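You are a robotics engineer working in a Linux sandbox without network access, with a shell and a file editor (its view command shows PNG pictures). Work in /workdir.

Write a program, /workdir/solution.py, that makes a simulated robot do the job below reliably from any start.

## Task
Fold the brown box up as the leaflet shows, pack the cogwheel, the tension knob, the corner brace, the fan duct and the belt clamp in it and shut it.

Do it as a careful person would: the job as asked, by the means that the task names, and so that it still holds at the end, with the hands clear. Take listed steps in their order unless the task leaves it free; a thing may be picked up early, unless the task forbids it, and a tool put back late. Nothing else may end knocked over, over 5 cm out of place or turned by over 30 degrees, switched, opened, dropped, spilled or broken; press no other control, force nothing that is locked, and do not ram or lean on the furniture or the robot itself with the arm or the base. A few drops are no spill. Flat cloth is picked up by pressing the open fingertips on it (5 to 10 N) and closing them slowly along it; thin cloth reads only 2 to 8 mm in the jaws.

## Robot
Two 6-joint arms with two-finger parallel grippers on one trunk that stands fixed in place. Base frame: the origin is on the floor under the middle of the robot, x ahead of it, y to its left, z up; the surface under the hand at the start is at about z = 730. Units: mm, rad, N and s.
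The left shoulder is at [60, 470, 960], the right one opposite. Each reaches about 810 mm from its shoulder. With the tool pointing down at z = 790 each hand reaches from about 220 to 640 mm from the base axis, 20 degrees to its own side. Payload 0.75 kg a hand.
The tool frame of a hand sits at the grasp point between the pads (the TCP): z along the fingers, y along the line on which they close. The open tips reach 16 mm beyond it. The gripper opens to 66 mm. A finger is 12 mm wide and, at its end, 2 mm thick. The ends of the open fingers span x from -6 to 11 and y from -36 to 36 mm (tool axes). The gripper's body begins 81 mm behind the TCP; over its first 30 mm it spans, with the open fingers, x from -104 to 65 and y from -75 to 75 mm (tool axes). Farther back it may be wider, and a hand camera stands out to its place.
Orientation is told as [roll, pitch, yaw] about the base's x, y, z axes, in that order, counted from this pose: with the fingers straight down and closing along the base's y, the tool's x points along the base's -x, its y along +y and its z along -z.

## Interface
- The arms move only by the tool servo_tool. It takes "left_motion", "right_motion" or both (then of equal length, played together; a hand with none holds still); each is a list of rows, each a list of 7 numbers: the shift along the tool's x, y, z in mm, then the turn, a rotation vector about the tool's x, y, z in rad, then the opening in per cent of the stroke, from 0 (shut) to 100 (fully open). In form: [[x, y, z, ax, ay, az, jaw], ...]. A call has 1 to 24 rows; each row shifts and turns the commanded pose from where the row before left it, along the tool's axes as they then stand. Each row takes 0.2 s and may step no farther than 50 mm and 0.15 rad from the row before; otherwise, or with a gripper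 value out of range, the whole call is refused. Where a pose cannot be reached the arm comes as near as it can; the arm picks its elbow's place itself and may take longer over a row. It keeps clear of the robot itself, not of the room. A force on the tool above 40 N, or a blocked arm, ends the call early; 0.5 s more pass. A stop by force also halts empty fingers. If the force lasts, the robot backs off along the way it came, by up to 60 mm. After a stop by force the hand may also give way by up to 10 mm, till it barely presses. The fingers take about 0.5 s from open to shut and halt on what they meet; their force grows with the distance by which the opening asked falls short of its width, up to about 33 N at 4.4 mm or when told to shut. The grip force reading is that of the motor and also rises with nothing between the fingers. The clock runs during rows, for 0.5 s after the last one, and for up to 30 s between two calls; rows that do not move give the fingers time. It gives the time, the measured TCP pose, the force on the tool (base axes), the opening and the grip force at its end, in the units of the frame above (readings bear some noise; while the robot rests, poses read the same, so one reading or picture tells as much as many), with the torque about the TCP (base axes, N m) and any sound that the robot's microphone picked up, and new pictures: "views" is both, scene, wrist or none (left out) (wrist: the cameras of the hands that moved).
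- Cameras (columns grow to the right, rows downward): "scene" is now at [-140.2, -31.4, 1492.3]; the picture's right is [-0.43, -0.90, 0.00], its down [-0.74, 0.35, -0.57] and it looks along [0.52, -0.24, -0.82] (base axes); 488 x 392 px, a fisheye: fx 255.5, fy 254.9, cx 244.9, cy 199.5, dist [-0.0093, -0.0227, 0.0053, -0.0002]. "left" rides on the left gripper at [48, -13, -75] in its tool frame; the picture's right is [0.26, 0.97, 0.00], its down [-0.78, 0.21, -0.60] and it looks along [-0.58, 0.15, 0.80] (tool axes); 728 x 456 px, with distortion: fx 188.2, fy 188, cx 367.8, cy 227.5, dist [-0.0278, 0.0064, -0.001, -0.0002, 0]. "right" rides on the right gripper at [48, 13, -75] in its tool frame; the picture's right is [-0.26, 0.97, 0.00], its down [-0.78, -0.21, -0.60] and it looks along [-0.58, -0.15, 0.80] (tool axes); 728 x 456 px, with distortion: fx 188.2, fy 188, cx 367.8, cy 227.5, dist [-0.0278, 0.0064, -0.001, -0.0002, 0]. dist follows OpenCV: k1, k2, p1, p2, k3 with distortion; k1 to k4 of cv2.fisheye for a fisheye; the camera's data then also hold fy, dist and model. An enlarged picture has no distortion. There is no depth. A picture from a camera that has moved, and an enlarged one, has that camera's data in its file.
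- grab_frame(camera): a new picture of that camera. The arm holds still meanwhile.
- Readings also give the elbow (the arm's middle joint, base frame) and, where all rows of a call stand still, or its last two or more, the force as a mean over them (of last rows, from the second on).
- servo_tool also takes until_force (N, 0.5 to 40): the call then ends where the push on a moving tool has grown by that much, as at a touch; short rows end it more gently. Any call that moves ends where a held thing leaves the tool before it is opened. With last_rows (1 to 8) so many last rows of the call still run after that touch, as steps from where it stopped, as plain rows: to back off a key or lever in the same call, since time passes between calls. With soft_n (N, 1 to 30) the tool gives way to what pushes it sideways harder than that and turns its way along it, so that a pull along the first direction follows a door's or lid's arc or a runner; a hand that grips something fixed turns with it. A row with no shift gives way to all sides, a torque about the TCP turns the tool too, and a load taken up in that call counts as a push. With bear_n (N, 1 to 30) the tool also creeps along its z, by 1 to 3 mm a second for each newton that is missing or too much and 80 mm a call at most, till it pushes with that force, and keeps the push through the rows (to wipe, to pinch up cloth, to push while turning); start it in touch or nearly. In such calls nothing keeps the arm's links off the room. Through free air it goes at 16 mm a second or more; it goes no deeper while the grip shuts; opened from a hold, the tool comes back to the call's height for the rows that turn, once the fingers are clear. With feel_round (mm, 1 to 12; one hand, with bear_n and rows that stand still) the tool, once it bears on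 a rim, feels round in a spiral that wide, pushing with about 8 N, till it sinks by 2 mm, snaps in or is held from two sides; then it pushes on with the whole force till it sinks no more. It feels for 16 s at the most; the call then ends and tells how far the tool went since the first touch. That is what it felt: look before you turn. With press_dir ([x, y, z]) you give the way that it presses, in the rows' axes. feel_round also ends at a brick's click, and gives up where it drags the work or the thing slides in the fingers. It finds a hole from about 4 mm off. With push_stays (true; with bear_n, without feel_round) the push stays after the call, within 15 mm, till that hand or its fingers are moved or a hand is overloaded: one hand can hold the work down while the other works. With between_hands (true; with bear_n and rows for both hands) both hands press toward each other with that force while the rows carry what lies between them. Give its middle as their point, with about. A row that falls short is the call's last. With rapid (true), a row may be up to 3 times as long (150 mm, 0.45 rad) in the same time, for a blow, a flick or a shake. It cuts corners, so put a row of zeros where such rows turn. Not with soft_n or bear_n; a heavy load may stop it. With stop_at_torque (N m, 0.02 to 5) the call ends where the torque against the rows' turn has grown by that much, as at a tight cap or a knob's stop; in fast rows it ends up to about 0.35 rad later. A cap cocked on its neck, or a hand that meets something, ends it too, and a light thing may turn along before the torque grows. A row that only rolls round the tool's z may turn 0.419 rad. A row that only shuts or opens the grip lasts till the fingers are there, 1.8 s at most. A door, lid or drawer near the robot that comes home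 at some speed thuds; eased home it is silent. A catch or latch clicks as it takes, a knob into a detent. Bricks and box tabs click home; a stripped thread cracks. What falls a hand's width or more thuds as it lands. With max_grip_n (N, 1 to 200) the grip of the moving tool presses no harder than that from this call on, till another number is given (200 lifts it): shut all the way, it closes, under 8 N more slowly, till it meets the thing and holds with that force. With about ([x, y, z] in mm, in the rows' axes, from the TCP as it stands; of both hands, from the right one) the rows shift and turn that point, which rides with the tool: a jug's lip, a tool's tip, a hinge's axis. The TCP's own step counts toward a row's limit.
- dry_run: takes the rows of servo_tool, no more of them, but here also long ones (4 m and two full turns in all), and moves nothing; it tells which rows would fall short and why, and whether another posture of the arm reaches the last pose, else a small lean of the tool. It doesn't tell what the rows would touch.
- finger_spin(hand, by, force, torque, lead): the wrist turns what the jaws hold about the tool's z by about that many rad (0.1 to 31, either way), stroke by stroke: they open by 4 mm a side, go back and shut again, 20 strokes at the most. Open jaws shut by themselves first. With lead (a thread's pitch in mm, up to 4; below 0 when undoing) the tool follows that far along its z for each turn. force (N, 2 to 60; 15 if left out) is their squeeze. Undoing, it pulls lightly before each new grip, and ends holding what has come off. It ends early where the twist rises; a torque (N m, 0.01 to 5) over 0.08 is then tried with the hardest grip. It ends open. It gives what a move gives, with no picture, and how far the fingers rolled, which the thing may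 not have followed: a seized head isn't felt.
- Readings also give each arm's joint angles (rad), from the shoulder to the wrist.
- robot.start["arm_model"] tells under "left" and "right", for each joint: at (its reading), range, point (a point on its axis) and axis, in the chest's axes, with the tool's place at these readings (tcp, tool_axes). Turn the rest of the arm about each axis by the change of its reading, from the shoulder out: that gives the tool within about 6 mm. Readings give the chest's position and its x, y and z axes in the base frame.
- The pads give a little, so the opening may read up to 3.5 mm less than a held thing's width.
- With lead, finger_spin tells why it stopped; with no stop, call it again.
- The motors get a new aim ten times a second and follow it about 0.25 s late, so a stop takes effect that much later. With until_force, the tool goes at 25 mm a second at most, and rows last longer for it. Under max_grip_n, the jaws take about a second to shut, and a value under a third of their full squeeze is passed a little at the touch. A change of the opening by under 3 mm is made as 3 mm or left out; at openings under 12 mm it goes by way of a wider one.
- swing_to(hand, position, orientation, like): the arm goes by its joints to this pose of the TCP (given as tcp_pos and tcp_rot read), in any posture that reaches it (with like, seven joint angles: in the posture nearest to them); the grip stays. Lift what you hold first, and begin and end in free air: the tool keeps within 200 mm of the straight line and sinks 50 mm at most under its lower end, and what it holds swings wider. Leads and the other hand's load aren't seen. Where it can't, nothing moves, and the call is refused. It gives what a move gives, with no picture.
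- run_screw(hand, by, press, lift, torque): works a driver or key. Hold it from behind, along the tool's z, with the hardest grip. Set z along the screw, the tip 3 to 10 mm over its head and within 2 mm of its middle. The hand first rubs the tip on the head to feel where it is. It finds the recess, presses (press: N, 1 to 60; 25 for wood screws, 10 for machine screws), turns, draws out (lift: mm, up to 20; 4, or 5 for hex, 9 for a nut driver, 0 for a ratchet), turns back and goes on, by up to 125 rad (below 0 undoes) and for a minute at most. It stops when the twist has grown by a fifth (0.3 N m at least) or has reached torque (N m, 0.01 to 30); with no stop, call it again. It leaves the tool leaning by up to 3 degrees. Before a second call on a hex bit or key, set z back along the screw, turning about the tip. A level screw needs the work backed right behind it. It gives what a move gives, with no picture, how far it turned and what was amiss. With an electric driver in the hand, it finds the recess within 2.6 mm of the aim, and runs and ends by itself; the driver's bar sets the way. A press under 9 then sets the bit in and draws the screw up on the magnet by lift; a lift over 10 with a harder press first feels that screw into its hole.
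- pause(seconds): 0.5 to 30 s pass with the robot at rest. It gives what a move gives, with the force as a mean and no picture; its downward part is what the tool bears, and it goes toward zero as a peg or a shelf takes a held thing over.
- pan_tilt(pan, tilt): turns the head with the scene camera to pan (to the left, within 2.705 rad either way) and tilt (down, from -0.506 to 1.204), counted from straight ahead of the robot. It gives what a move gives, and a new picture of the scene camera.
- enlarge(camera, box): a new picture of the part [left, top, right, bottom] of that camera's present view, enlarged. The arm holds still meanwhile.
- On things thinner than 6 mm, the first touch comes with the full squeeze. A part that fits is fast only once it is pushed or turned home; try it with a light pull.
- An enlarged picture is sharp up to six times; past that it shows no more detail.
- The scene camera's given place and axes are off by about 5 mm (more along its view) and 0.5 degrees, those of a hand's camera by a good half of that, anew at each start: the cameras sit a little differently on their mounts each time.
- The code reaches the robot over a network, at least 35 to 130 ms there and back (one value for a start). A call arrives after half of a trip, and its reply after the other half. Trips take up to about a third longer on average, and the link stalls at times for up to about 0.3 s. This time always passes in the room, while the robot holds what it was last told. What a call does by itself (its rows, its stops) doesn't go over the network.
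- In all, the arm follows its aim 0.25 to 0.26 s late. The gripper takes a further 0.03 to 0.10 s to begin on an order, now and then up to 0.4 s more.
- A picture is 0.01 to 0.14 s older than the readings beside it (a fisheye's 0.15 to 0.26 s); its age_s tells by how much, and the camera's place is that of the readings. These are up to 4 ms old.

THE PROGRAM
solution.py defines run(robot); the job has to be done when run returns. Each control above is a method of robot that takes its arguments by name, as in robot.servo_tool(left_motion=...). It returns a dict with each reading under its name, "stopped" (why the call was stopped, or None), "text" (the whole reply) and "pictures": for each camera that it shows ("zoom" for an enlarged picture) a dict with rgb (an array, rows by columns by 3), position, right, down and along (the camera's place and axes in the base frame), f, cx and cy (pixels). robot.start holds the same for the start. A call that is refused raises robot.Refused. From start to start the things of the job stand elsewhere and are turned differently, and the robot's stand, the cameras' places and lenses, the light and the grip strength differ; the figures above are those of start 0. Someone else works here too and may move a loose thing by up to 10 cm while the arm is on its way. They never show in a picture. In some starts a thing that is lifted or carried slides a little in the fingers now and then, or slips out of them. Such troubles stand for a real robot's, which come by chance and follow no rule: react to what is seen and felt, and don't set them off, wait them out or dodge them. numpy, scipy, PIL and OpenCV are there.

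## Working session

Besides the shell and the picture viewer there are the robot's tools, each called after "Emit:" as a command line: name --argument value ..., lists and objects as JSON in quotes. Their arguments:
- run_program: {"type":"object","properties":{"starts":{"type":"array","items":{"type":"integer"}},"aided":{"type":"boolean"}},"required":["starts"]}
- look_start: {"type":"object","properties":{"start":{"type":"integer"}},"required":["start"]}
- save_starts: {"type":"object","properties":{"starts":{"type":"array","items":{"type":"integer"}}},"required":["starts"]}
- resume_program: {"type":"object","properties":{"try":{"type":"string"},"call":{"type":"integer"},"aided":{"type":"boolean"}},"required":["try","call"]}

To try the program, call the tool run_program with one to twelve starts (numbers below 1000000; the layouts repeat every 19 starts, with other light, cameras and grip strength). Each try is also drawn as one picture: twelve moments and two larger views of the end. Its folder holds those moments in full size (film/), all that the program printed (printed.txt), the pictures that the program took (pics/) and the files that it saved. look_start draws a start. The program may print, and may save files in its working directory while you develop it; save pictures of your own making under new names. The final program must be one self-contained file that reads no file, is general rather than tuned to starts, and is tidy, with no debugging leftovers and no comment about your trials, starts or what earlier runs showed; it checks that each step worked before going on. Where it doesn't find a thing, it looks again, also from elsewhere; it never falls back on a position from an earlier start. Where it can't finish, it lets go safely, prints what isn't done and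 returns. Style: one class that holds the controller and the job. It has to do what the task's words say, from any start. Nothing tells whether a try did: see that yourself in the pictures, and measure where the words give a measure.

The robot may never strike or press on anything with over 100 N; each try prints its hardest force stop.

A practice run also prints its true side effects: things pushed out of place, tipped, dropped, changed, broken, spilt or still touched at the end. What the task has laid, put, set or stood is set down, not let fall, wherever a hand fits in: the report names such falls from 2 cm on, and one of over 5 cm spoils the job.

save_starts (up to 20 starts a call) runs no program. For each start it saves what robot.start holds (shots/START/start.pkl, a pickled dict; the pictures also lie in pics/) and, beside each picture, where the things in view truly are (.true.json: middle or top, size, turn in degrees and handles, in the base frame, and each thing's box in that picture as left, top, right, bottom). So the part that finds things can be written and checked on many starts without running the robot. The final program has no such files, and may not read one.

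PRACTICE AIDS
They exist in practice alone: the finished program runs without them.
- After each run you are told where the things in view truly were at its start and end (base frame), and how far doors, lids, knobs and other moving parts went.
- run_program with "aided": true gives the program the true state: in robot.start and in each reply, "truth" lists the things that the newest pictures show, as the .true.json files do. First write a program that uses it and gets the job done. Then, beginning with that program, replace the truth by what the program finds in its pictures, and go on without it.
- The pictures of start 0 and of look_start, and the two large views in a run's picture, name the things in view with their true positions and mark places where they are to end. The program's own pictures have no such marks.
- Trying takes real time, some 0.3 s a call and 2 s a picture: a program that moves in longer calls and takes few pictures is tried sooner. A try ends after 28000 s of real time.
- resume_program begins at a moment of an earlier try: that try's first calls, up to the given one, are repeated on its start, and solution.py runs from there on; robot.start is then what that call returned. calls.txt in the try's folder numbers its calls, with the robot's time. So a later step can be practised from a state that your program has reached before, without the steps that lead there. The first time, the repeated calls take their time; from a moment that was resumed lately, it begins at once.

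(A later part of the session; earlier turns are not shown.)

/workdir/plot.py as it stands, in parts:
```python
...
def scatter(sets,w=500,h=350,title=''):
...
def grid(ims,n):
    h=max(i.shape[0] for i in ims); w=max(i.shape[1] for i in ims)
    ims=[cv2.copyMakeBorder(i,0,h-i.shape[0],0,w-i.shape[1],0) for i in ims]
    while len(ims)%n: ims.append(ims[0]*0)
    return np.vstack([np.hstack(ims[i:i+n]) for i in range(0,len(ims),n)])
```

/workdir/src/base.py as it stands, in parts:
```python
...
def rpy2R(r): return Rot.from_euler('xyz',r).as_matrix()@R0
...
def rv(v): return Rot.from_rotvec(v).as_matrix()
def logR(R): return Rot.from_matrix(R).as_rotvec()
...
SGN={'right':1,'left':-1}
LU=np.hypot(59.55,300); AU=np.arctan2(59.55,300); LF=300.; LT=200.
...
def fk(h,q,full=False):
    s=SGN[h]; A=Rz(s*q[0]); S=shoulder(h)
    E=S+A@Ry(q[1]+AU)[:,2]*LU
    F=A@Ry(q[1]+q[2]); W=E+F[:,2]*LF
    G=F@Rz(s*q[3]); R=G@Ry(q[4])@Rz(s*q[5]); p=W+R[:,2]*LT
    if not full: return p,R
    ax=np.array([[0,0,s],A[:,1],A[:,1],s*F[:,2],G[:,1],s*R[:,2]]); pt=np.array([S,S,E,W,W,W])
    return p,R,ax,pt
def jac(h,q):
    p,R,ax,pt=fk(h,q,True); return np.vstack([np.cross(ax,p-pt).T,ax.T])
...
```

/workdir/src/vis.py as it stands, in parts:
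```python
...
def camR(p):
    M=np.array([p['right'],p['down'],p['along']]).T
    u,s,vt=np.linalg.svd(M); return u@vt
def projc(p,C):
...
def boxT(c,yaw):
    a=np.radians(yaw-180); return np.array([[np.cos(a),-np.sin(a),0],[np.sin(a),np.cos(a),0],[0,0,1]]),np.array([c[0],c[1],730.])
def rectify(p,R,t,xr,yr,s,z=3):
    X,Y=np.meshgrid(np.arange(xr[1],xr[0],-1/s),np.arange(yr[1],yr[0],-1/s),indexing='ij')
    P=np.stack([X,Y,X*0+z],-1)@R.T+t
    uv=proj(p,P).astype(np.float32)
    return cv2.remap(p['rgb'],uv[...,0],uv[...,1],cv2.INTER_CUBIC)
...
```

View /workdir/v/a.png

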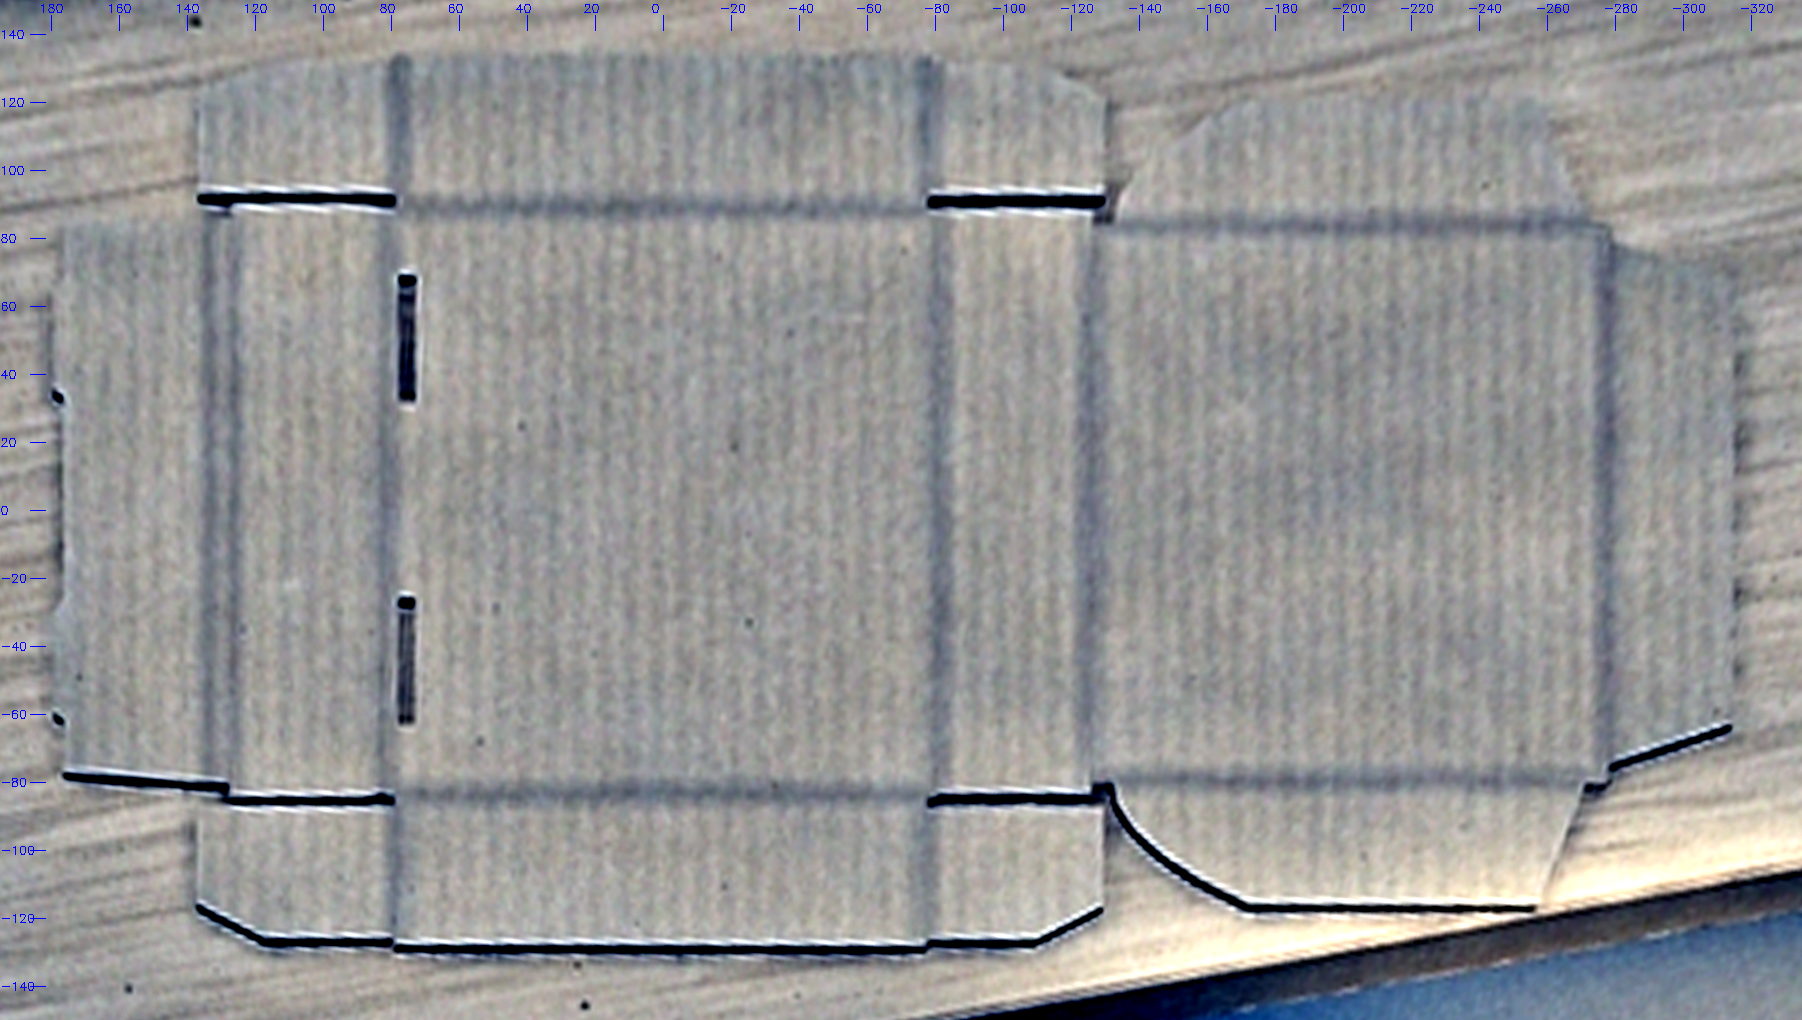

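```bash
cd /workdir
cat > src/fit0.py <<'EOF'
from scipy.ndimage import gaussian_filter1d
FLAT=[]
for s in (1,-1):
    FLAT+=[((s*86.5,-76),(s*86.5,76),5),((s*90,78.4),(s*129,78.4),5),((s*90,-78),(s*129,-78),5),((s*81.6,-134),(s*81.6,-268),5),
           ((s*88.3,80),(s*88.3,126),2.5),((s*88.3,-80),(s*88.3,-126),2.5),((s*31,75.2),(s*64,75.2),3.5)]
FLAT+=[((-25,81.5),(25,81.5),5),((-84,-81.5),(84,-81.5),5),((-80,130),(80,130),11),((-80,-126.3),(80,-126.3),6),((-76,-278),(76,-278),5)]
def pieces(lines,L=22):
    out=[]
    for a,b,w in lines:
        a=np.r_[a,3.];b=np.r_[b,3.]; n=max(1,int(round(np.linalg.norm(b-a)/L)))
        for i in range(n): out.append((a+(b-a)*i/n,a+(b-a)*(i+1)/n,w))
    return out
def prep(p):
    rgb=p['rgb'].astype(np.float32); g=rgb.sum(2)/3
    brown=((rgb[...,0]>rgb[...,2]*1.15)&(rgb[...,0]<rgb[...,1]*1.55)&(rgb[...,0]>rgb[...,1]*1.02)&(g>55)).astype(np.uint8)
    k=lambda n:np.ones((n,n),np.uint8)
    v=cv2.erode(cv2.morphologyEx(brown,cv2.MORPH_CLOSE,k(7)),k(5))
    return np.log(g+5),v.astype(np.float32)
def fitcam(p,Rb,tb,sig,rng_mm=24,seed=0):
    """returns corrected camera (R,t), info"""
    G,V=prep(p); R=camR(p); t=p['position'].copy(); rng=np.random.default_rng(seed)
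    PC=pieces(FLAT); A=np.array([x[0] for x in PC])@Rb.T+tb; B=np.array([x[1] for x in PC])@Rb.T+tb; W=np.array([x[2] for x in PC])
    tot=np.zeros(6)
    for it,rg in enumerate((rng_mm,10,8)):
        M=(A+B)/2; T=(B-A)/np.linalg.norm(B-A,axis=1)[:,None]; v=M-t; dist=np.linalg.norm(v,axis=1); v/=dist[:,None]
        N=np.cross(T,v); N/=np.linalg.norm(N,axis=1)[:,None]
        fs=np.abs(np.einsum('ij,ij->i',N,np.cross(T,[0,0,1.])))
        d=np.arange(-rg-10,rg+10.01,0.5); u=np.linspace(0.05,0.95,12)
        P=A[:,None,None]+(B-A)[:,None,None]*u[None,None,:,None]+N[:,None,None]*d[None,:,None,None]
        C=(P-t)@R; uv=projc(p,C).astype(np.float32); sh=uv.shape[:3]
        bad=(C[...,2]<0.35*np.linalg.norm(C,axis=-1))
        uv[bad]=-100
        g=cv2.remap(G,uv[...,0].reshape(sh[0],-1),uv[...,1].reshape(sh[0],-1),cv2.INTER_LINEAR,borderMode=cv2.BORDER_REPLICATE).reshape(sh).mean(2)
        m=cv2.remap(V,uv[...,0].reshape(sh[0],-1),uv[...,1].reshape(sh[0],-1),cv2.INTER_LINEAR).reshape(sh).min(2)
        S=np.zeros_like(g)
        for i in range(len(g)):
            s=max(W[i]*fs[i]/2.2,0.8*dist[i]/p['f'])/0.5
            r=gaussian_filter1d(g[i],s,order=2,mode='nearest')*s*s
            okm=gaussian_filter1d(m[i],s*1.2,mode='nearest')>0.97
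            S[i]=np.where(okm,np.tanh(r/0.03),0)
        J=-np.c_[N,np.cross(M-t,N)]   # feature offset seen if the camera is really at +delta
        def score(D,S):
            k=np.clip(((D@J.T-d[0])/0.5),0,len(d)-1.001); k0=k.astype(int); fr=k-k0; ii=np.arange(len(S))
            return (S[ii,k0]*(1-fr)+S[ii,k0+1]*fr).sum(1)-0.25*(((D+tot)/sig)**2).sum(1)
        mu=np.zeros(6); Cv=np.diag(sig**2)*(1 if it==0 else 0.1)
        for k in range(14):
            Ss=np.maximum(S,0) if k>5 or it else gaussian_filter1d(np.maximum(S,0),3,axis=1)*1.5
            D=rng.multivariate_normal(mu,Cv,6000 if k<3 and it==0 else 1000); sc=score(D,Ss); e=D[np.argsort(-sc)[:60]]
            mu=e.mean(0); Cv=0.8*np.cov(e.T)*1.3+0.2*Cv*0.5
        tot+=mu; t=t+mu[:3]; R=rv(mu[3:])@R
    k=np.clip(((J@mu-d[0])/0.5).round().astype(int),0,len(d)-1); s=S[np.arange(len(S)),k]; good=s>0.2
    H=J[good].T@J[good]/0.6**2+np.diag(1/sig**2)
    return R,t,dict(n=int((s!=0).sum()),good=int(good.sum()),H=H)
EOF
cat > a7.py <<'EOF'
import sys,time; sys.path.insert(0,'src')
from base import *
from plot import *
from vis import *
exec(open('src/fit0.py').read())
res={}; ims=[]
for run in ('006_start18','006_start5'):
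    D=pickle.load(open(f'runs/{run}/cal.pkl','rb')); b=D['truth']['brown box']
    R,t=boxT(b['centre'],b['yaw']); out=[]
    for e in D['log']:
        if not e.get('pics') or e['tag']!='go': continue
        p=e['pics'][e['h']]
        Rc,tc,info=fitcam(p,R,t,np.array([7,7,5,.05,.05,.05]))
        Rr=camR(p); Rt=rpy2R(e['rot']); 
        dR=Rc@Rr.T; tcp=tc+dR@(np.array(e['p'])-p['position'])
        out.append(dict(h=e['h'],q=e['q'],qc=e['qc'],dR=logR(dR),dp=tcp-e['p'],Rc=Rc,tc=tc,Rr=Rr,tr=p['position'],p=e['p'],Rt=Rt,**info))
        print(e['h'],info['n'],info['good'],e['q'],'dp',(tcp-e['p']).round(1),'drot',np.degrees(logR(dR)).round(1),'tool',np.degrees(Rt.T@logR(dR)).round(1))
        q=dict(p); q['position']=tc; q['right'],q['down'],q['along']=Rc.T
        im=rectify(q,R,t,(-150,150),(-200,190),0.8).copy()
        for a,bb,w in FLAT:
            for P in (a,bb): cv2.circle(im,(int((190-P[1])*.8),int((150-P[0])*.8)),1,(255,0,0),-1)
        ims.append(im)
    res[run]=out
pickle.dump(res,open('calfit.pkl','wb'))
cv2.imwrite('v/a.png',grid(ims[:58:2],6)[:,:,::-1])
EOF
timeout 500 python3 a7.py | head -60
```

```text
right 23 23 [ 0.83  0.68  1.42  0.22  0.9  -1.16] dp [-1.1 -2.2  3.3] drot [-1.4 -1.6  2.4] tool [ 0.5  1.7 -2.7]
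right 59 59 [0.72 0.18 1.88 0.03 1.03 0.07] dp [ 0.5 -2.6  5.6] drot [-2.3 -0.7  2.8] tool [ 2.1  0.9 -2.9]
right 49 49 [ 0.41  0.06  2.27  0.98  0.75 -1.91] dp [-4.2 -0.9  0.5] drot [-1.1  0.2  4.1] tool [-2.8  0.9 -3. ]
right 36 36 [ 0.42  0.07  2.22  0.99  0.76 -1.93] dp [-4.2 -0.   0.1] drot [-1.3  0.1  4.1] tool [-2.8  1.  -3.1]
right 54 54 [0.91 0.57 1.57 0.04 0.98 0.47] dp [-1.3 -1.5  6.9] drot [-1.8 -1.   3. ] tool [ 2.  -0.1 -3. ]
right 36 36 [ 0.61  0.58  1.61 -0.06  0.81  1.08] dp [-2.6  3.3  5.2] drot [-2.3 -0.3  3. ] tool [ 1.6 -0.9 -3.3]
right 41 41 [ 0.58  0.33  1.81 -0.01  0.73 -0.84] dp [ 1.  -1.2  4.2] drot [-2.1  0.3  3.1] tool [-0.6  1.4 -3.5]
right 40 40 [ 0.57  0.33  1.82  0.07  0.72 -0.85] dp [ 0.4 -1.6  3.8] drot [-1.9  0.3  3.3] tool [-0.7  1.4 -3.5]
right 41 41 [ 0.7   0.62  1.47  0.01  1.05 -1.49] dp [ 4.9 -1.   6.4] drot [-2.2  0.1  2.9] tool [-1.3  1.8 -2.8]
right 35 35 [ 0.47  0.57  1.76  0.58  0.78 -0.72] dp [-4.3 -1.7  2.7] drot [-1.2  0.3  3.9] tool [-0.2  2.3 -3.4]
right 57 57 [ 0.75  0.65  1.15  0.02  1.34 -2.08] dp [ 6.2 -0.2  6.9] drot [-2.6 -0.1  2. ] tool [-2.5  0.9 -2. ]
right 49 49 [ 0.83  0.65  1.06  0.05  1.33 -2.09] dp [ 5.7 -0.7  6.8] drot [-2.5 -0.2  1.9] tool [-2.4  0.5 -2. ]
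right 57 57 [ 0.64  0.22  1.84  0.05  1.04 -1.81] dp [ 5.8 -2.4  5.7] drot [-2.3  0.   2.8] tool [-1.9  1.4 -2.9]
right 31 31 [ 0.89  0.53  1.8  -0.06  0.39  0.48] dp [-5.4  1.3  3.1] drot [-1.9 -1.   3.1] tool [ 0.8  0.5 -3.7]
right 52 52 [ 1.06  0.34  1.91 -0.76  0.49  2.25] dp [-3.6  4.4  6.8] drot [-1.8 -2.1  2.3] tool [-0.6 -1.2 -3.3]
right 51 51 [ 1.08  0.28  1.92 -0.78  0.51  2.27] dp [-3.   4.   6.1] drot [-1.7 -2.2  2.2] tool [-0.7 -1.2 -3.3]
right 31 31 [ 0.76  0.23  2.08  0.1   0.34 -1.11] dp [-2.1  0.8  2.9] drot [-2.2 -0.3  3.4] tool [-1.2  0.7 -3.8]
right 53 53 [ 0.72  0.21  1.89  0.07  0.84 -0.96] dp [ 0.1 -2.7  4.6] drot [-2.2 -0.8  2.7] tool [ 0.1  1.9 -3.1]
right 32 32 [ 0.78  0.21  1.98 -0.04  0.56 -0.69] dp [-1.9 -1.1  3.9] drot [-2.2 -0.9  3.1] tool [ 0.   1.1 -3.7]
right 46 46 [ 0.78  0.24  2.04 -0.07  0.6  -0.69] dp [ 0.2 -1.5  4.8] drot [-2.  -0.7  3. ] tool [ 0.3  1.3 -3.4]
right 37 37 [ 0.56  0.56  1.6   0.13  0.93 -0.28] dp [-0.6 -1.7  5.4] drot [-2.   0.1  3.2] tool [ 1.1  1.7 -3.2]
right 26 26 [ 0.83  0.62  1.22 -0.13  1.06  0.3 ] dp [-1.8  1.   4.5] drot [-2.9 -1.1  1.7] tool [ 2.5  0.5 -2.5]
right 60 60 [ 0.87  0.07  2.15 -0.16  0.74 -0.22] dp [ 1.9 -2.2  6.2] drot [-2.  -0.8  2.9] tool [ 1.   1.1 -3.3]
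right 58 58 [ 0.87  0.08  2.17 -0.22  0.71 -0.17] dp [ 0.8 -1.5  6.9] drot [-2.1 -1.   2.8] tool [ 1.3  1.  -3.3]
right 25 25 [ 0.78  0.37  2.    0.68  0.32 -2.16] dp [-6.3  1.1  1.2] drot [-0.3 -0.6  3.7] tool [-0.6 -1.2 -3.5]
right 43 43 [ 0.71  0.52  1.65 -0.01  0.93 -1.2 ] dp [ 2.9 -1.7  6.8] drot [-2.  -0.3  2.8] tool [-0.4  1.9 -2.9]
right 23 23 [ 0.64  0.65  1.36  0.63  0.93 -0.31] dp [-4.6 -2.7 -1. ] drot [-1.6 -0.3  3.4] tool [ 0.6  2.4 -2.9]
right 14 14 [ 0.67  0.62  1.23  0.58  0.94 -0.41] dp [-2.6 -1.5 -3.2] drot [-2.2 -0.   2.6] tool [ 0.4  2.5 -2.2]
right 47 47 [ 0.6   0.25  2.    0.99  0.68 -0.24] dp [-8.4  0.7  1.8] drot [-1.2 -0.1  3.9] tool [ 0.9  2.6 -3.1]
left 53 53 [ 1.1   0.73  1.45 -0.15  0.34 -1.38] dp [ 2.2 -0.1 -4.2] drot [0.5 0.2 0.3] tool [ 0.6  0.2 -0.2]
left 59 57 [ 1.03  0.8   1.02  0.06  1.   -1.42] dp [ 1.1 -0.5 -3.8] drot [ 0.4  0.5 -0. ] tool [ 0.6 -0.2 -0.1]
left 71 71 [ 1.11  0.98  0.62  0.    1.5  -0.4 ] dp [ 2.6 -0.3 -5.3] drot [ 0.5  0.3 -0.1] tool [0.3 0.5 0.1]
left 71 71 [ 1.15  0.98  0.59 -0.06  1.48 -0.46] dp [ 2.6 -0.2 -5.1] drot [ 0.6  0.3 -0.1] tool [0.3 0.6 0.1]
left 31 31 [ 1.03  0.87  0.79 -0.    1.52  1.25] dp [ 1.9  5.1 -4.6] drot [ 0.8  0.8 -0.1] tool [-1.   0.6  0.2]
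left 24 24 [ 0.96  0.8   0.95 -0.24  1.13  0.43] dp [ 1.   3.9 -2.8] drot [1.2 0.1 0.4] tool [-1.   0.8 -0. ]
left 63 62 [ 0.95  0.83  1.28  0.07  0.46 -0.94] dp [ 3.3 -1.  -3.4] drot [0.5 0.2 0.3] tool [ 0.2  0.5 -0.2]
left 40 40 [0.96 0.91 1.1  0.28 0.39 0.27] dp [ 5.1  2.2 -4. ] drot [ 0.9 -0.2  0.6] tool [-1.1  0.1 -0.1]
left 49 49 [ 1.14  0.65  1.33 -0.16  0.48 -0.67] dp [ 4.  -1.4 -3.4] drot [0.7 0.1 0.5] tool [ 0.1  0.8 -0.2]
left 60 60 [ 0.84  0.86  0.76  0.09  1.32 -0.82] dp [ 1.5 -0.7 -3.7] drot [ 0.3  0.4 -0.1] tool [0.5 0.3 0.1]
left 69 69 [ 0.89  0.87  0.78  0.07  1.32 -0.84] dp [ 1.6 -0.9 -4.3] drot [ 0.3  0.4 -0.1] tool [ 0.5  0.2 -0. ]
left 46 46 [ 1.17  0.76  1.19 -0.32  0.71  2.  ] dp [ 4.4  5.4 -6.6] drot [1.4 0.5 0.4] tool [-1.4 -0.6  0. ]
left 51 51 [ 1.13  0.73  1.09 -0.18  1.    0.25] dp [ 4.1  1.3 -5.4] drot [ 1.  -0.1  0.3] tool [-0.7  0.8 -0. ]
left 45 45 [ 1.06  0.94  1.01  0.08  0.71 -1.76] dp [ 0.6 -0.2 -4.2] drot [0.4 0.5 0. ] tool [ 0.5 -0.2 -0.1]
left 48 48 [ 0.95  0.91  1.04  0.01  0.69 -1.74] dp [-0.1  0.7 -4.4] drot [0.2 0.4 0.1] tool [ 0.3 -0.2 -0.2]
left 44 44 [ 1.07  0.78  1.1  -0.25  0.65 -0.12] dp [ 4.5  1.5 -3.7] drot [ 0.7 -0.2  0.4] tool [-0.5  0.7  0. ]
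left 24 24 [ 1.07  0.77  1.13 -0.29  1.02  1.84] dp [ 3.4  4.1 -4.7] drot [2.  1.1 1. ] tool [-2.4 -0.5 -0.4]
left 24 24 [ 1.04  0.81  1.06 -0.44  0.68  1.38] dp [ 3.3  2.8 -2.5] drot [ 2.1 -0.   0.7] tool [-2.2 -0.2  0.5]
left 25 25 [ 1.03  0.85  1.07 -0.38  0.64  1.45] dp [ 3.8  4.5 -3.5] drot [1.6 0.2 0.9] tool [-1.8 -0.3 -0.1]
left 64 64 [ 1.05  0.79  1.26 -0.07  0.61 -0.81] dp [ 3.2 -0.5 -4.1] drot [0.5 0.3 0.3] tool [ 0.4  0.5 -0.2]
left 47 47 [1.02 1.02 0.75 0.05 0.87 0.17] dp [ 3.8  1.  -4.1] drot [ 0.9 -0.2  0.4] tool [-0.9  0.5 -0.1]
left 57 57 [ 0.78  0.95  0.81  0.61  0.99 -1.04] dp [ 1.6 -1.5 -1.6] drot [0.  0.  0.2] tool [-0.1  0.  -0.2]
left 55 55 [ 0.72  0.95  0.81  0.57  0.99 -1.  ] dp [ 1.6 -1.  -1.1] drot [ 0.1 -0.1  0.1] tool [-0.1  0.1 -0. ]
left 63 62 [ 0.89  0.79  1.07  0.29  1.04 -1.45] dp [-0.5 -1.7 -3.4] drot [-0.   0.4  0. ] tool [ 0.3 -0.2 -0.2]
left 50 50 [ 1.09  0.75  1.3   0.27  0.57 -1.67] dp [ 0.7 -1.4 -3.9] drot [0.2 0.3 0.1] tool [ 0.3 -0.  -0.2]
left 61 61 [ 1.06  0.45  1.67  0.37  0.38 -1.69] dp [ 0.8 -2.1 -3. ] drot [0.3 0.2 0.2] tool [ 0.3  0.2 -0.2]
left 57 57 [ 1.09  0.47  1.71  0.45  0.37 -1.7 ] dp [ 0.5 -1.7 -2.9] drot [0.2 0.2 0.2] tool [ 0.3  0.1 -0.3]
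left 38 38 [ 0.99  0.61  1.42 -0.64  0.49  0.71] dp [ 3.8  4.2 -1.9] drot [ 1.2 -0.3  1. ] tool [-1.4  0.6  0.1]
right 23 23 [ 1.    0.67  1.43  0.18  0.87 -0.97] dp [-1.   8.4  6. ] drot [2.3 0.1 0.1] tool [ 0.6 -2.2 -0.1]
right 58 58 [0.94 0.15 1.92 0.01 1.   0.31] dp [-1.7  8.4  3.7] drot [ 2.6 -1.1 -0.1] tool [-1.4 -2.4  0.1]
right 48 48 [ 0.69 -0.04  2.39  1.08  0.56 -1.78] dp [1.8 0.3 3. ] drot [-0.3 -1.5 -1.9] tool [2.3 0.4 0.5]
```

View /workdir/v/a.png

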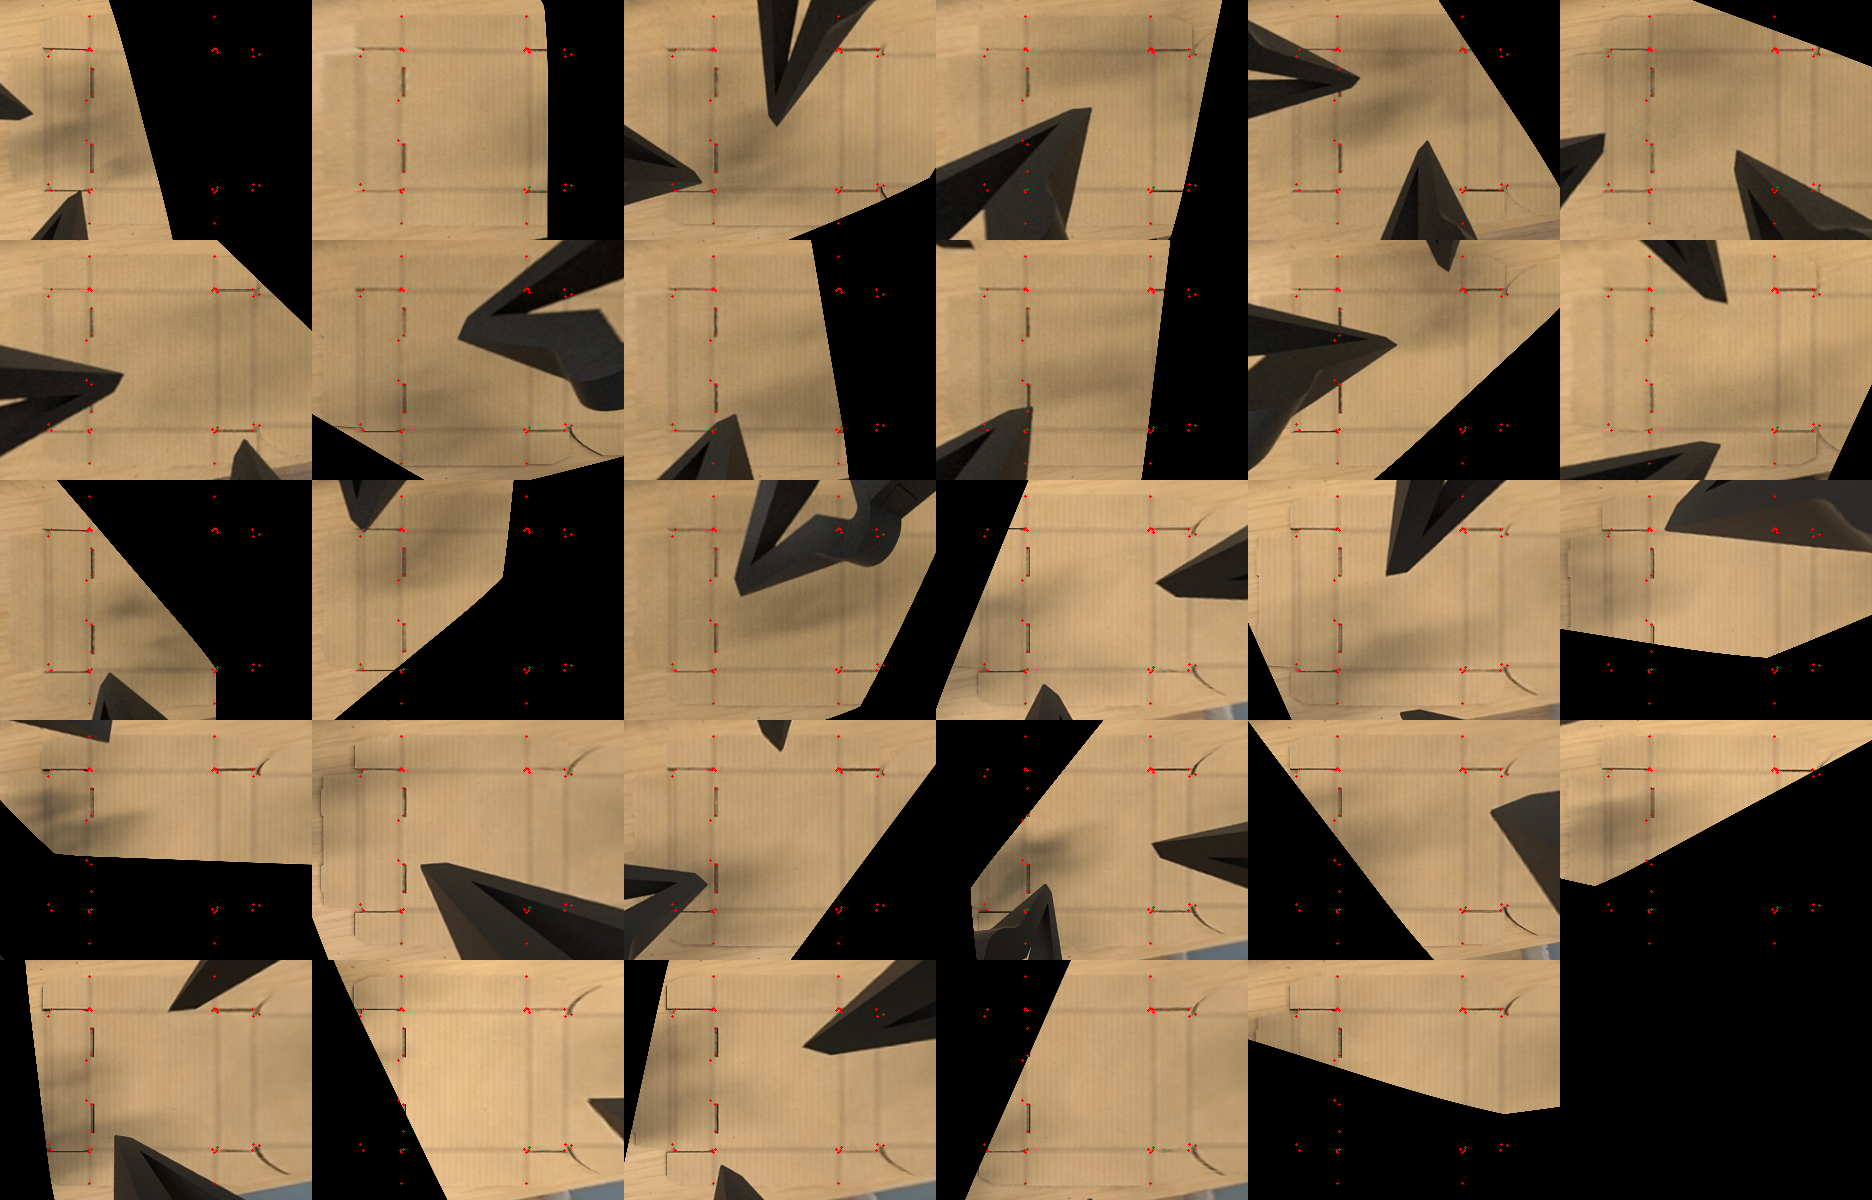

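```bash
cd /workdir; cat >> src/base.py <<'EOF'
def grav(h,q):
    p,R,ax,pt=fk(h,q,True); W=pt[3]; E=pt[2]; S=pt[0]; g=np.zeros(6)
    for m,c,k in ((0.8,(S+E)/2,1),(0.7,(E+W)/2,2),(0.9,W+R[:,2]*80,4)):
        g[:k+1]+=(np.cross((c-pt[:k+1])/1000,[0,0,-9.81*m])*ax[:k+1]).sum(1)
    return g
EOF
cat > a8.py <<'EOF'
import sys,time; sys.path.insert(0,'src')
from base import *
np.set_printoptions(precision=3)
res=pickle.load(open('calfit.pkl','rb'))
def design(h,e,parts):
    p,R,ax,pt=fk(h,e['q'],True); c=e['tr']; J=np.vstack([np.cross(ax,c-pt).T,ax.T]); G=grav(h,e['q']); d=np.tanh((e['qc'][-1]-e['qc'][0])/0.01)
    cols={}
    cols['off']=(J,[.03]*6)
    cols['cam']=(np.block([[R,np.zeros((3,3))],[np.zeros((3,3)),R]]),[3,3,3,.006,.006,.006])
    cols['flex']=((J*G)[:,1:5],[.004,.004,.05,.05])
    cols['sgnG']=((J*np.tanh(G/0.03))[:,3:5],[.02,.02])
    cols['back']=(J*d,[.01]*6)
    cols['base']=(np.block([[np.eye(3),np.cross(np.eye(3),c-pt[0]).T],[np.zeros((3,3)),np.eye(3)]]),[3,3,3,.005,.005,.005])
    cols['sin']=(np.c_[J*np.sin(e['q']),J*np.cos(e['q'])],[.005]*12)
    U=pt[2]-pt[1]; Fv=pt[3]-pt[2]
    cols['len']=(np.c_[np.r_[U/LU,0,0,0],np.r_[Fv/LF,0,0,0]],[2,2])
    return np.hstack([cols[k][0] for k in parts]),np.concatenate([cols[k][1] for k in parts])
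for parts in (['off','cam'],['off','cam','base'],['off','cam','flex'],['off','cam','flex','base'],['off','cam','flex','base','sgnG'],['off','cam','flex','base','back'],['off','cam','flex','base','sgnG','back','sin','len']):
  print(parts)
  for run,out in res.items():
    for h in SGN:
        E=[e for e in out if e['h']==h and e['good']>30 and e['good']>0.9*e['n']]
        A=[];b=[];raw=[]
        for e in E:
            J,sg=design(h,e,parts); y=np.r_[e['tc']-e['tr'],e['dR']]
            C=np.linalg.inv(e['H'])+np.diag([.3,.3,.3,.001,.001,.001])**2; Lw=np.linalg.cholesky(np.linalg.inv(C)).T
            A.append(Lw@J); b.append(Lw@y); raw.append((J,y,e))
        A=np.vstack(A+[np.diag(1/sg)]); b=np.concatenate(b+[sg*0]); x=np.linalg.lstsq(A,b,rcond=None)[0]
        r=np.array([np.r_[(y-J@x)[:3]+np.cross((y-J@x)[3:],e['p']-e['tr']),np.degrees((y-J@x)[3:])] for J,y,e in raw])
        print('  ',run,h,len(E),'rms',np.sqrt((r**2).mean(0)).round(2),'chi',np.sqrt(((A@x-b)**2).mean()).round(2))
        if len(parts)==5: print('       ',x)
EOF
python3 a8.py
```

```text
['off', 'cam']
   006_start18 right 24 rms [1.64 0.63 0.88 0.22 0.43 0.13] chi 1.59
   006_start18 left 24 rms [1.1  0.46 0.52 0.12 0.27 0.12] chi 0.9
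   006_start5 right 24 rms [1.07 1.08 0.87 0.22 0.3  0.17] chi 1.36
   006_start5 left 23 rms [1.86 0.55 1.07 0.15 0.58 0.18] chi 1.32
['off', 'cam', 'base']
   006_start18 right 24 rms [0.83 0.58 0.37 0.13 0.26 0.12] chi 0.81
   006_start18 left 24 rms [0.69 0.43 0.43 0.07 0.16 0.07] chi 0.62
   006_start5 right 24 rms [1.26 0.9  0.56 0.2  0.36 0.17] chi 0.89
   006_start5 left 23 rms [1.48 0.37 0.82 0.11 0.5  0.15] chi 0.91
['off', 'cam', 'flex']
   006_start18 right 24 rms [1.37 0.65 0.51 0.19 0.41 0.12] chi 1.17
   006_start18 left 24 rms [1.06 0.44 0.54 0.11 0.26 0.12] chi 0.86
   006_start5 right 24 rms [1.16 1.06 0.57 0.22 0.32 0.17] chi 1.1
   006_start5 left 23 rms [1.82 0.54 1.02 0.15 0.56 0.19] chi 1.21
['off', 'cam', 'flex', 'base']
   006_start18 right 24 rms [0.87 0.54 0.35 0.12 0.27 0.12] chi 0.78
   006_start18 left 24 rms [0.66 0.43 0.46 0.07 0.15 0.07] chi 0.6
   006_start5 right 24 rms [1.23 0.91 0.53 0.2  0.35 0.17] chi 0.86
   006_start5 left 23 rms [1.46 0.34 0.73 0.12 0.48 0.16] chi 0.85
['off', 'cam', 'flex', 'base', 'sgnG']
   006_start18 right 24 rms [0.87 0.52 0.36 0.12 0.27 0.12] chi 0.77
        [ 0.02   0.003 -0.009 -0.047  0.024 -0.004  3.261 -1.152 -5.408 -0.003 -0.004  0.    -0.001  0.001 -0.002  0.002  5.181  1.318  0.895  0.     0.006  0.001  0.001 -0.001]
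   006_start18 left 24 rms [0.66 0.44 0.45 0.06 0.15 0.06] chi 0.59
        [-0.01   0.     0.005  0.011  0.009 -0.013 -2.403  1.214  3.336 -0.007 -0.003  0.     0.     0.    -0.003 -0.005 -1.736 -2.426  0.933  0.002 -0.004  0.     0.     0.001]
   006_start5 right 24 rms [1.22 0.92 0.53 0.2  0.35 0.17] chi 0.84
        [ 0.008 -0.003  0.003  0.008 -0.049  0.006 -1.03  -1.567 -1.631 -0.005 -0.003  0.     0.     0.001 -0.008 -0.001 -4.775 -0.094  2.168 -0.001 -0.002  0.     0.001  0.   ]
   006_start5 left 23 rms [1.46 0.34 0.73 0.12 0.48 0.16] chi 0.85
        [-0.022  0.009 -0.003  0.038  0.026  0.072 -5.587  2.221 -2.048  0.004 -0.003 -0.003 -0.001  0.002 -0.003 -0.01   2.05  -1.912 -0.745 -0.    -0.009  0.001 -0.     0.012]
['off', 'cam', 'flex', 'base', 'back']
   006_start18 right 24 rms [0.88 0.54 0.37 0.12 0.26 0.11] chi 0.76
        [ 0.021  0.003 -0.009 -0.047  0.025 -0.004  3.291 -1.111 -5.615 -0.003 -0.004  0.    -0.001  0.001 -0.001 -0.002  5.316  1.264  0.557 -0.     0.006  0.001 -0.    -0.    -0.    -0.    -0.    -0.001]
   006_start18 left 24 rms [0.65 0.42 0.46 0.07 0.15 0.07] chi 0.59
        [-0.01   0.     0.004  0.011  0.01  -0.012 -2.416  1.186  3.292 -0.007 -0.003  0.     0.     0.001 -0.001 -0.004 -1.702 -2.394  0.783  0.002 -0.004  0.    -0.     0.    -0.    -0.    -0.    -0.   ]
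   006_start5 right 24 rms [1.23 0.9  0.53 0.2  0.35 0.17] chi 0.84
        [ 0.007 -0.002  0.002  0.008 -0.049  0.005 -1.105 -1.515 -1.57  -0.005 -0.003  0.     0.     0.001  0.001 -0.001 -4.96  -0.271  2.271 -0.    -0.002  0.    -0.     0.     0.    -0.    -0.    -0.   ]
   006_start5 left 23 rms [1.45 0.3  0.72 0.11 0.48 0.16] chi 0.82
        [-0.022  0.008 -0.002  0.038  0.037  0.073 -5.555  2.237 -2.103  0.004 -0.003 -0.003 -0.001  0.002 -0.003 -0.007  2.224 -2.037 -1.056 -0.    -0.01   0.001  0.    -0.    -0.    -0.     0.    -0.001]
['off', 'cam', 'flex', 'base', 'sgnG', 'back', 'sin', 'len']
   006_start18 right 24 rms [0.9  0.51 0.35 0.12 0.25 0.1 ] chi 0.7
   006_start18 left 24 rms [0.63 0.43 0.4  0.07 0.14 0.07] chi 0.54
   006_start5 right 24 rms [1.23 0.9  0.53 0.2  0.35 0.15] chi 0.76
   006_start5 left 23 rms [1.41 0.29 0.64 0.11 0.48 0.15] chi 0.75
```

```bash
cd /workdir
cat > a9.py <<'EOF'
import sys; sys.path.insert(0,'src')
from base import *
from plot import *
np.set_printoptions(precision=4)
ims=[]
for run in ('006_start5','006_start18'):
    L=pickle.load(open(f'runs/{run}/cal.pkl','rb'))['log']
    for h in SGN:
        l=[e for e in L if e.get('h')==h and e['tag']=='go']
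        if run=='006_start5' and h=='left': l=l[:30]
        E=np.array([e['qc'][-1]-e['q'] for e in l]); d=np.array([e['qc'][-1]-e['qc'][0] for e in l]); G=np.array([grav(h,e['q']) for e in l])
        tau=np.array([jac(h,e['q']).T@np.r_[np.array(e['F'])/1000,e['M']] for e in l])
        print(run,h)
        for j in range(6):
            A=np.c_[E[:,j],G[:,j],E[:,0]*0+1]; x=np.linalg.lstsq(A,tau[:,j],rcond=None)[0]
            m=np.abs(d[:,j])>(0.04 if j==1 else 0.02); s=np.sign(d[m,j])
            B=np.c_[s*0+1,G[m,j],s,s*np.abs(G[m,j])]
            if j in(0,5): B=B[:,[0,2]]
            y=np.linalg.lstsq(B,E[m,j],rcond=None)[0]
            print('  j',j,'tau~',x,'res %.3f'%np.std(A@x-tau[:,j]),' E~',y,'res %.4f'%np.std(B@y-E[m,j]))
            if run=='006_start18' and h=='right': ims.append(scatter([(E[:,j],tau[:,j])],title=str(j)))
cv2.imwrite('v/a.png',grid(ims,3))
EOF
python3 a9.py
```

```text
006_start5 right
  j 0 tau~ [-44.1003   0.       0.0667] res 0.380  E~ [0.0015 0.0032] res 0.0021
  j 1 tau~ [-47.5079   0.3969  -2.9631] res 1.192  E~ [-0.0133 -0.0019 -0.0027  0.0035] res 0.0027
  j 2 tau~ [-280.3498    0.7352   -3.595 ] res 1.216  E~ [ 0.0014 -0.002  -0.0107  0.0063] res 0.0045
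  j 3 tau~ [-9.5604 -0.4002  0.0174] res 0.190  E~ [0.0025 0.0361 0.0031 0.0421] res 0.0041
  j 4 tau~ [61.5263 -0.9148  0.1609] res 1.613  E~ [0.0021 0.0058 0.0056 0.0068] res 0.0039
  j 5 tau~ [ 0.5663  0.     -0.0023] res 0.051  E~ [0.0008 0.0036] res 0.0063
006_start5 left
  j 0 tau~ [-76.2446   0.      -0.0794] res 0.484  E~ [0.0003 0.0028] res 0.0013
  j 1 tau~ [-58.4826   0.3935  -3.5986] res 1.374  E~ [-0.0496  0.0031  0.0077  0.0012] res 0.0023
  j 2 tau~ [-240.6893    3.1006  -11.8412] res 1.595  E~ [ 0.0264 -0.0093 -0.0071  0.0035] res 0.0054
  j 3 tau~ [-3.8797 -0.2516 -0.0284] res 0.164  E~ [ 0.0001 -0.035   0.005  -0.0307] res 0.0038
  j 4 tau~ [-45.9595 -12.4748   3.2563] res 1.517  E~ [ 0.0001 -0.0052  0.0101 -0.0233] res 0.0039
  j 5 tau~ [-1.5101  0.     -0.0014] res 0.055  E~ [0.0028 0.0035] res 0.0053
006_start18 right
  j 0 tau~ [-41.3427   0.      -0.0581] res 0.557  E~ [-0.0006  0.0029] res 0.0019
  j 1 tau~ [-52.273    0.4251  -3.4238] res 1.197  E~ [-0.007  -0.0025  0.0084  0.0014] res 0.0027
  j 2 tau~ [-301.8524    1.0985   -4.647 ] res 1.422  E~ [-0.0043  0.      0.0034  0.0016] res 0.0039
  j 3 tau~ [-4.1986 -0.2737  0.0208] res 0.244  E~ [ 0.0018 -0.0275  0.0044 -0.0048] res 0.0055
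  j 4 tau~ [42.8406  0.3046  0.0431] res 1.617  E~ [ 0.0001 -0.0138  0.0043 -0.0056] res 0.0034
  j 5 tau~ [ 0.4339  0.     -0.0014] res 0.048  E~ [-0.0027  0.0044] res 0.0071
006_start18 left
  j 0 tau~ [-37.431    0.       0.0101] res 0.609  E~ [0.0005 0.0029] res 0.0014
  j 1 tau~ [-30.7734   0.5635  -5.3011] res 1.756  E~ [-0.0032 -0.0031  0.0031  0.0023] res 0.0031
  j 2 tau~ [-256.6152    2.9432  -11.5534] res 2.248  E~ [-0.0239  0.0057 -0.0138  0.0063] res 0.0048
  j 3 tau~ [-2.95    0.065   0.0288] res 0.180  E~ [ 0.0007 -0.0333  0.0034  0.0021] res 0.0054
  j 4 tau~ [27.8507  1.1016 -0.1905] res 2.370  E~ [-0.0024 -0.0109  0.0065 -0.0094] res 0.0045
  j 5 tau~ [-1.3916  0.      0.0004] res 0.053  E~ [0.0016 0.0048] res 0.0063
```

View /workdir/v/a.png

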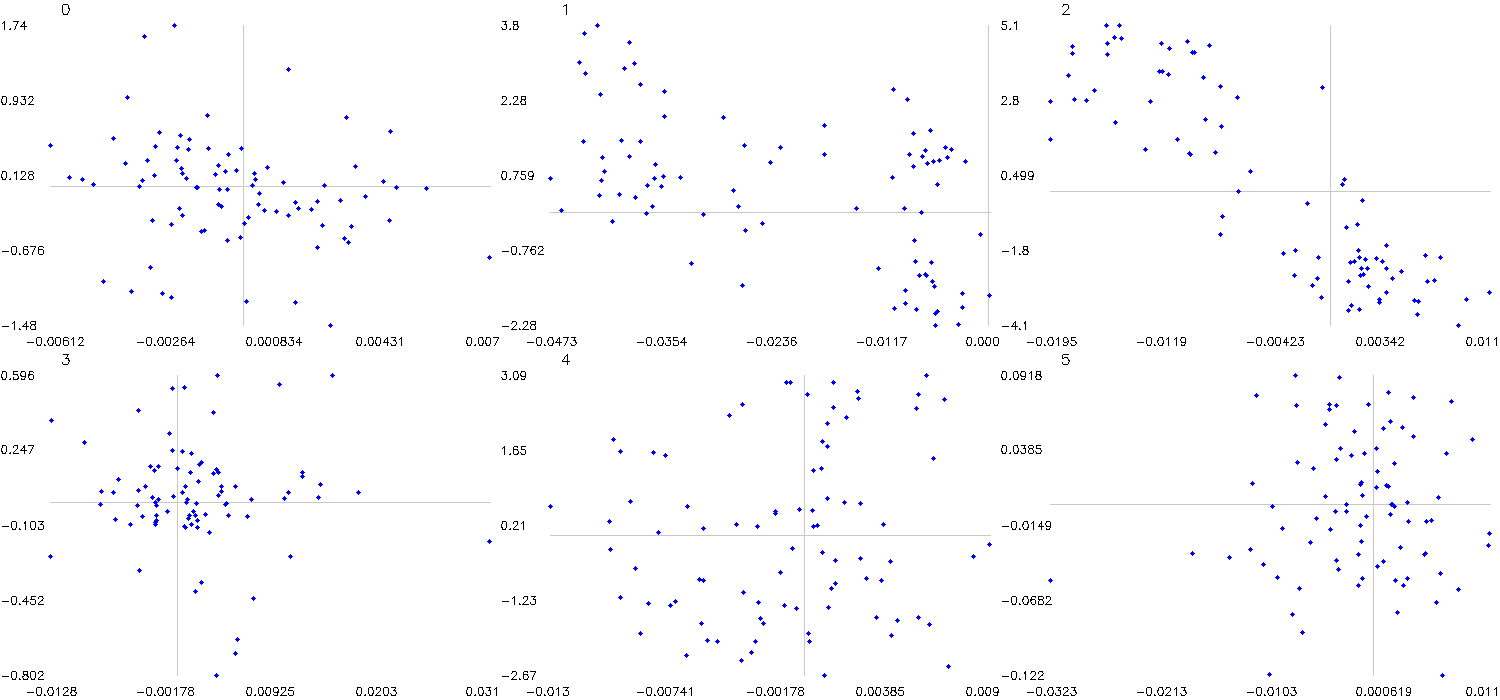

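```bash
cd /workdir; cat > a10.py <<'EOF'
import sys; sys.path.insert(0,'src')
from base import *
from plot import *
from scipy.optimize import least_squares
np.set_printoptions(precision=4)
seqs=[]
for run in ('006_start5','006_start18'):
    L=pickle.load(open(f'runs/{run}/cal.pkl','rb'))['log']
    for h in SGN:
        l=[e for e in L if e.get('h')==h and e['tag']=='go']
        if run=='006_start5' and h=='left': l=l[:30]
        for e in l: e['G']=grav(h,e['q']); e['J']=jac(h,e['q'])
        seqs.append(l)
def pred(x,l):
    out=[]
    for a,e in zip(l,l[1:]):
        G=e['G']; m=x[0:6]+x[6:12]*G; f=x[12:18]+x[18:24]*np.abs(G); qc=e['qc'][-1]
        q=np.clip(a['q'],qc+m-f,qc+m+f)+x[24:30]*(e['qc'][-2-(np.all(e['qc'][-1]==e['qc'][-2]))*0]-qc)
        out.append(e['q']-q)
    return np.array(out)
def res(x): 
    r=[]
    for l in seqs:
        E=pred(x,l); c=np.array([e['J']@d for e,d in zip(l[1:],E)])*[1,1,1,150,150,150]; r.append(c.ravel())
    return np.r_[np.concatenate(r),x*20]
x0=np.r_[np.zeros(12),[.003,.018,.009,.003,.004,.004],np.zeros(12)]
s=least_squares(res,x0,loss='soft_l1'); print(s.x.reshape(5,6))
for l in seqs:
    E=pred(s.x,l); c=np.array([e['J']@d for e,d in zip(l[1:],E)]); print(E.mean(0),E.std(0),'\n    cart',c.mean(0),c.std(0))
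    print(np.corrcoef(E.T).round(1)[1:5,1:5].ravel())
EOF
python3 a10.py
```

```text
[[-0.0006  0.005   0.006  -0.0011 -0.0006 -0.0009]
 [-0.      0.0028 -0.0003  0.0115  0.0128 -0.    ]
 [ 0.0025  0.0087  0.0076  0.0018  0.0026  0.0025]
 [ 0.      0.0014  0.     -0.0029 -0.0029  0.    ]
 [ 0.0002  0.0041  0.0556  0.0301  0.0873  0.0159]]
[-0.0009  0.0006  0.0001 -0.0015 -0.0017 -0.0001] [0.0021 0.0032 0.0043 0.0046 0.0048 0.0053] 
    cart [ 0.5801 -0.0725 -0.2195  0.0003 -0.0012  0.0003] [0.8477 0.754  1.1266 0.0029 0.0034 0.0028]
[ 1.  -0.6  0.   0.2 -0.6  1.  -0.  -0.7  0.  -0.   1.   0.2  0.2 -0.7  0.2  1. ]
[ 0.     -0.001   0.0015  0.     -0.001  -0.0008] [0.0013 0.0027 0.0042 0.0043 0.0041 0.0046] 
    cart [-0.1596  0.1488  0.051  -0.0003 -0.0001 -0.0008] [0.7142 0.9166 1.2523 0.0038 0.0024 0.0029]
[ 1.  -0.6 -0.2  0.4 -0.6  1.   0.1 -0.6 -0.2  0.1  1.  -0.1  0.4 -0.6 -0.1  1. ]
[ 0.0009 -0.0002 -0.0004 -0.0003  0.0005  0.0022] [0.002  0.0023 0.0034 0.0056 0.0034 0.0061] 
    cart [-0.2836  0.2854  0.1669  0.0001  0.0008 -0.0008] [0.7316 0.9067 1.0456 0.0029 0.0031 0.0027]
[ 1.  -0.5  0.3  0.1 -0.5  1.  -0.  -0.4  0.3 -0.   1.  -0.   0.1 -0.4 -0.   1. ]
[ 0.0002  0.0005 -0.002  -0.0006  0.0024  0.0005] [0.0013 0.0024 0.0052 0.006  0.0044 0.0066] 
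    cart [-0.1013 -0.0946  0.18    0.0011  0.0005 -0.0004] [0.6525 0.7949 1.3241 0.0031 0.0029 0.0029]
[ 1.  -0.6  0.1  0.3 -0.6  1.  -0.1 -0.7  0.1 -0.1  1.   0.1  0.3 -0.7  0.1  1. ]
```

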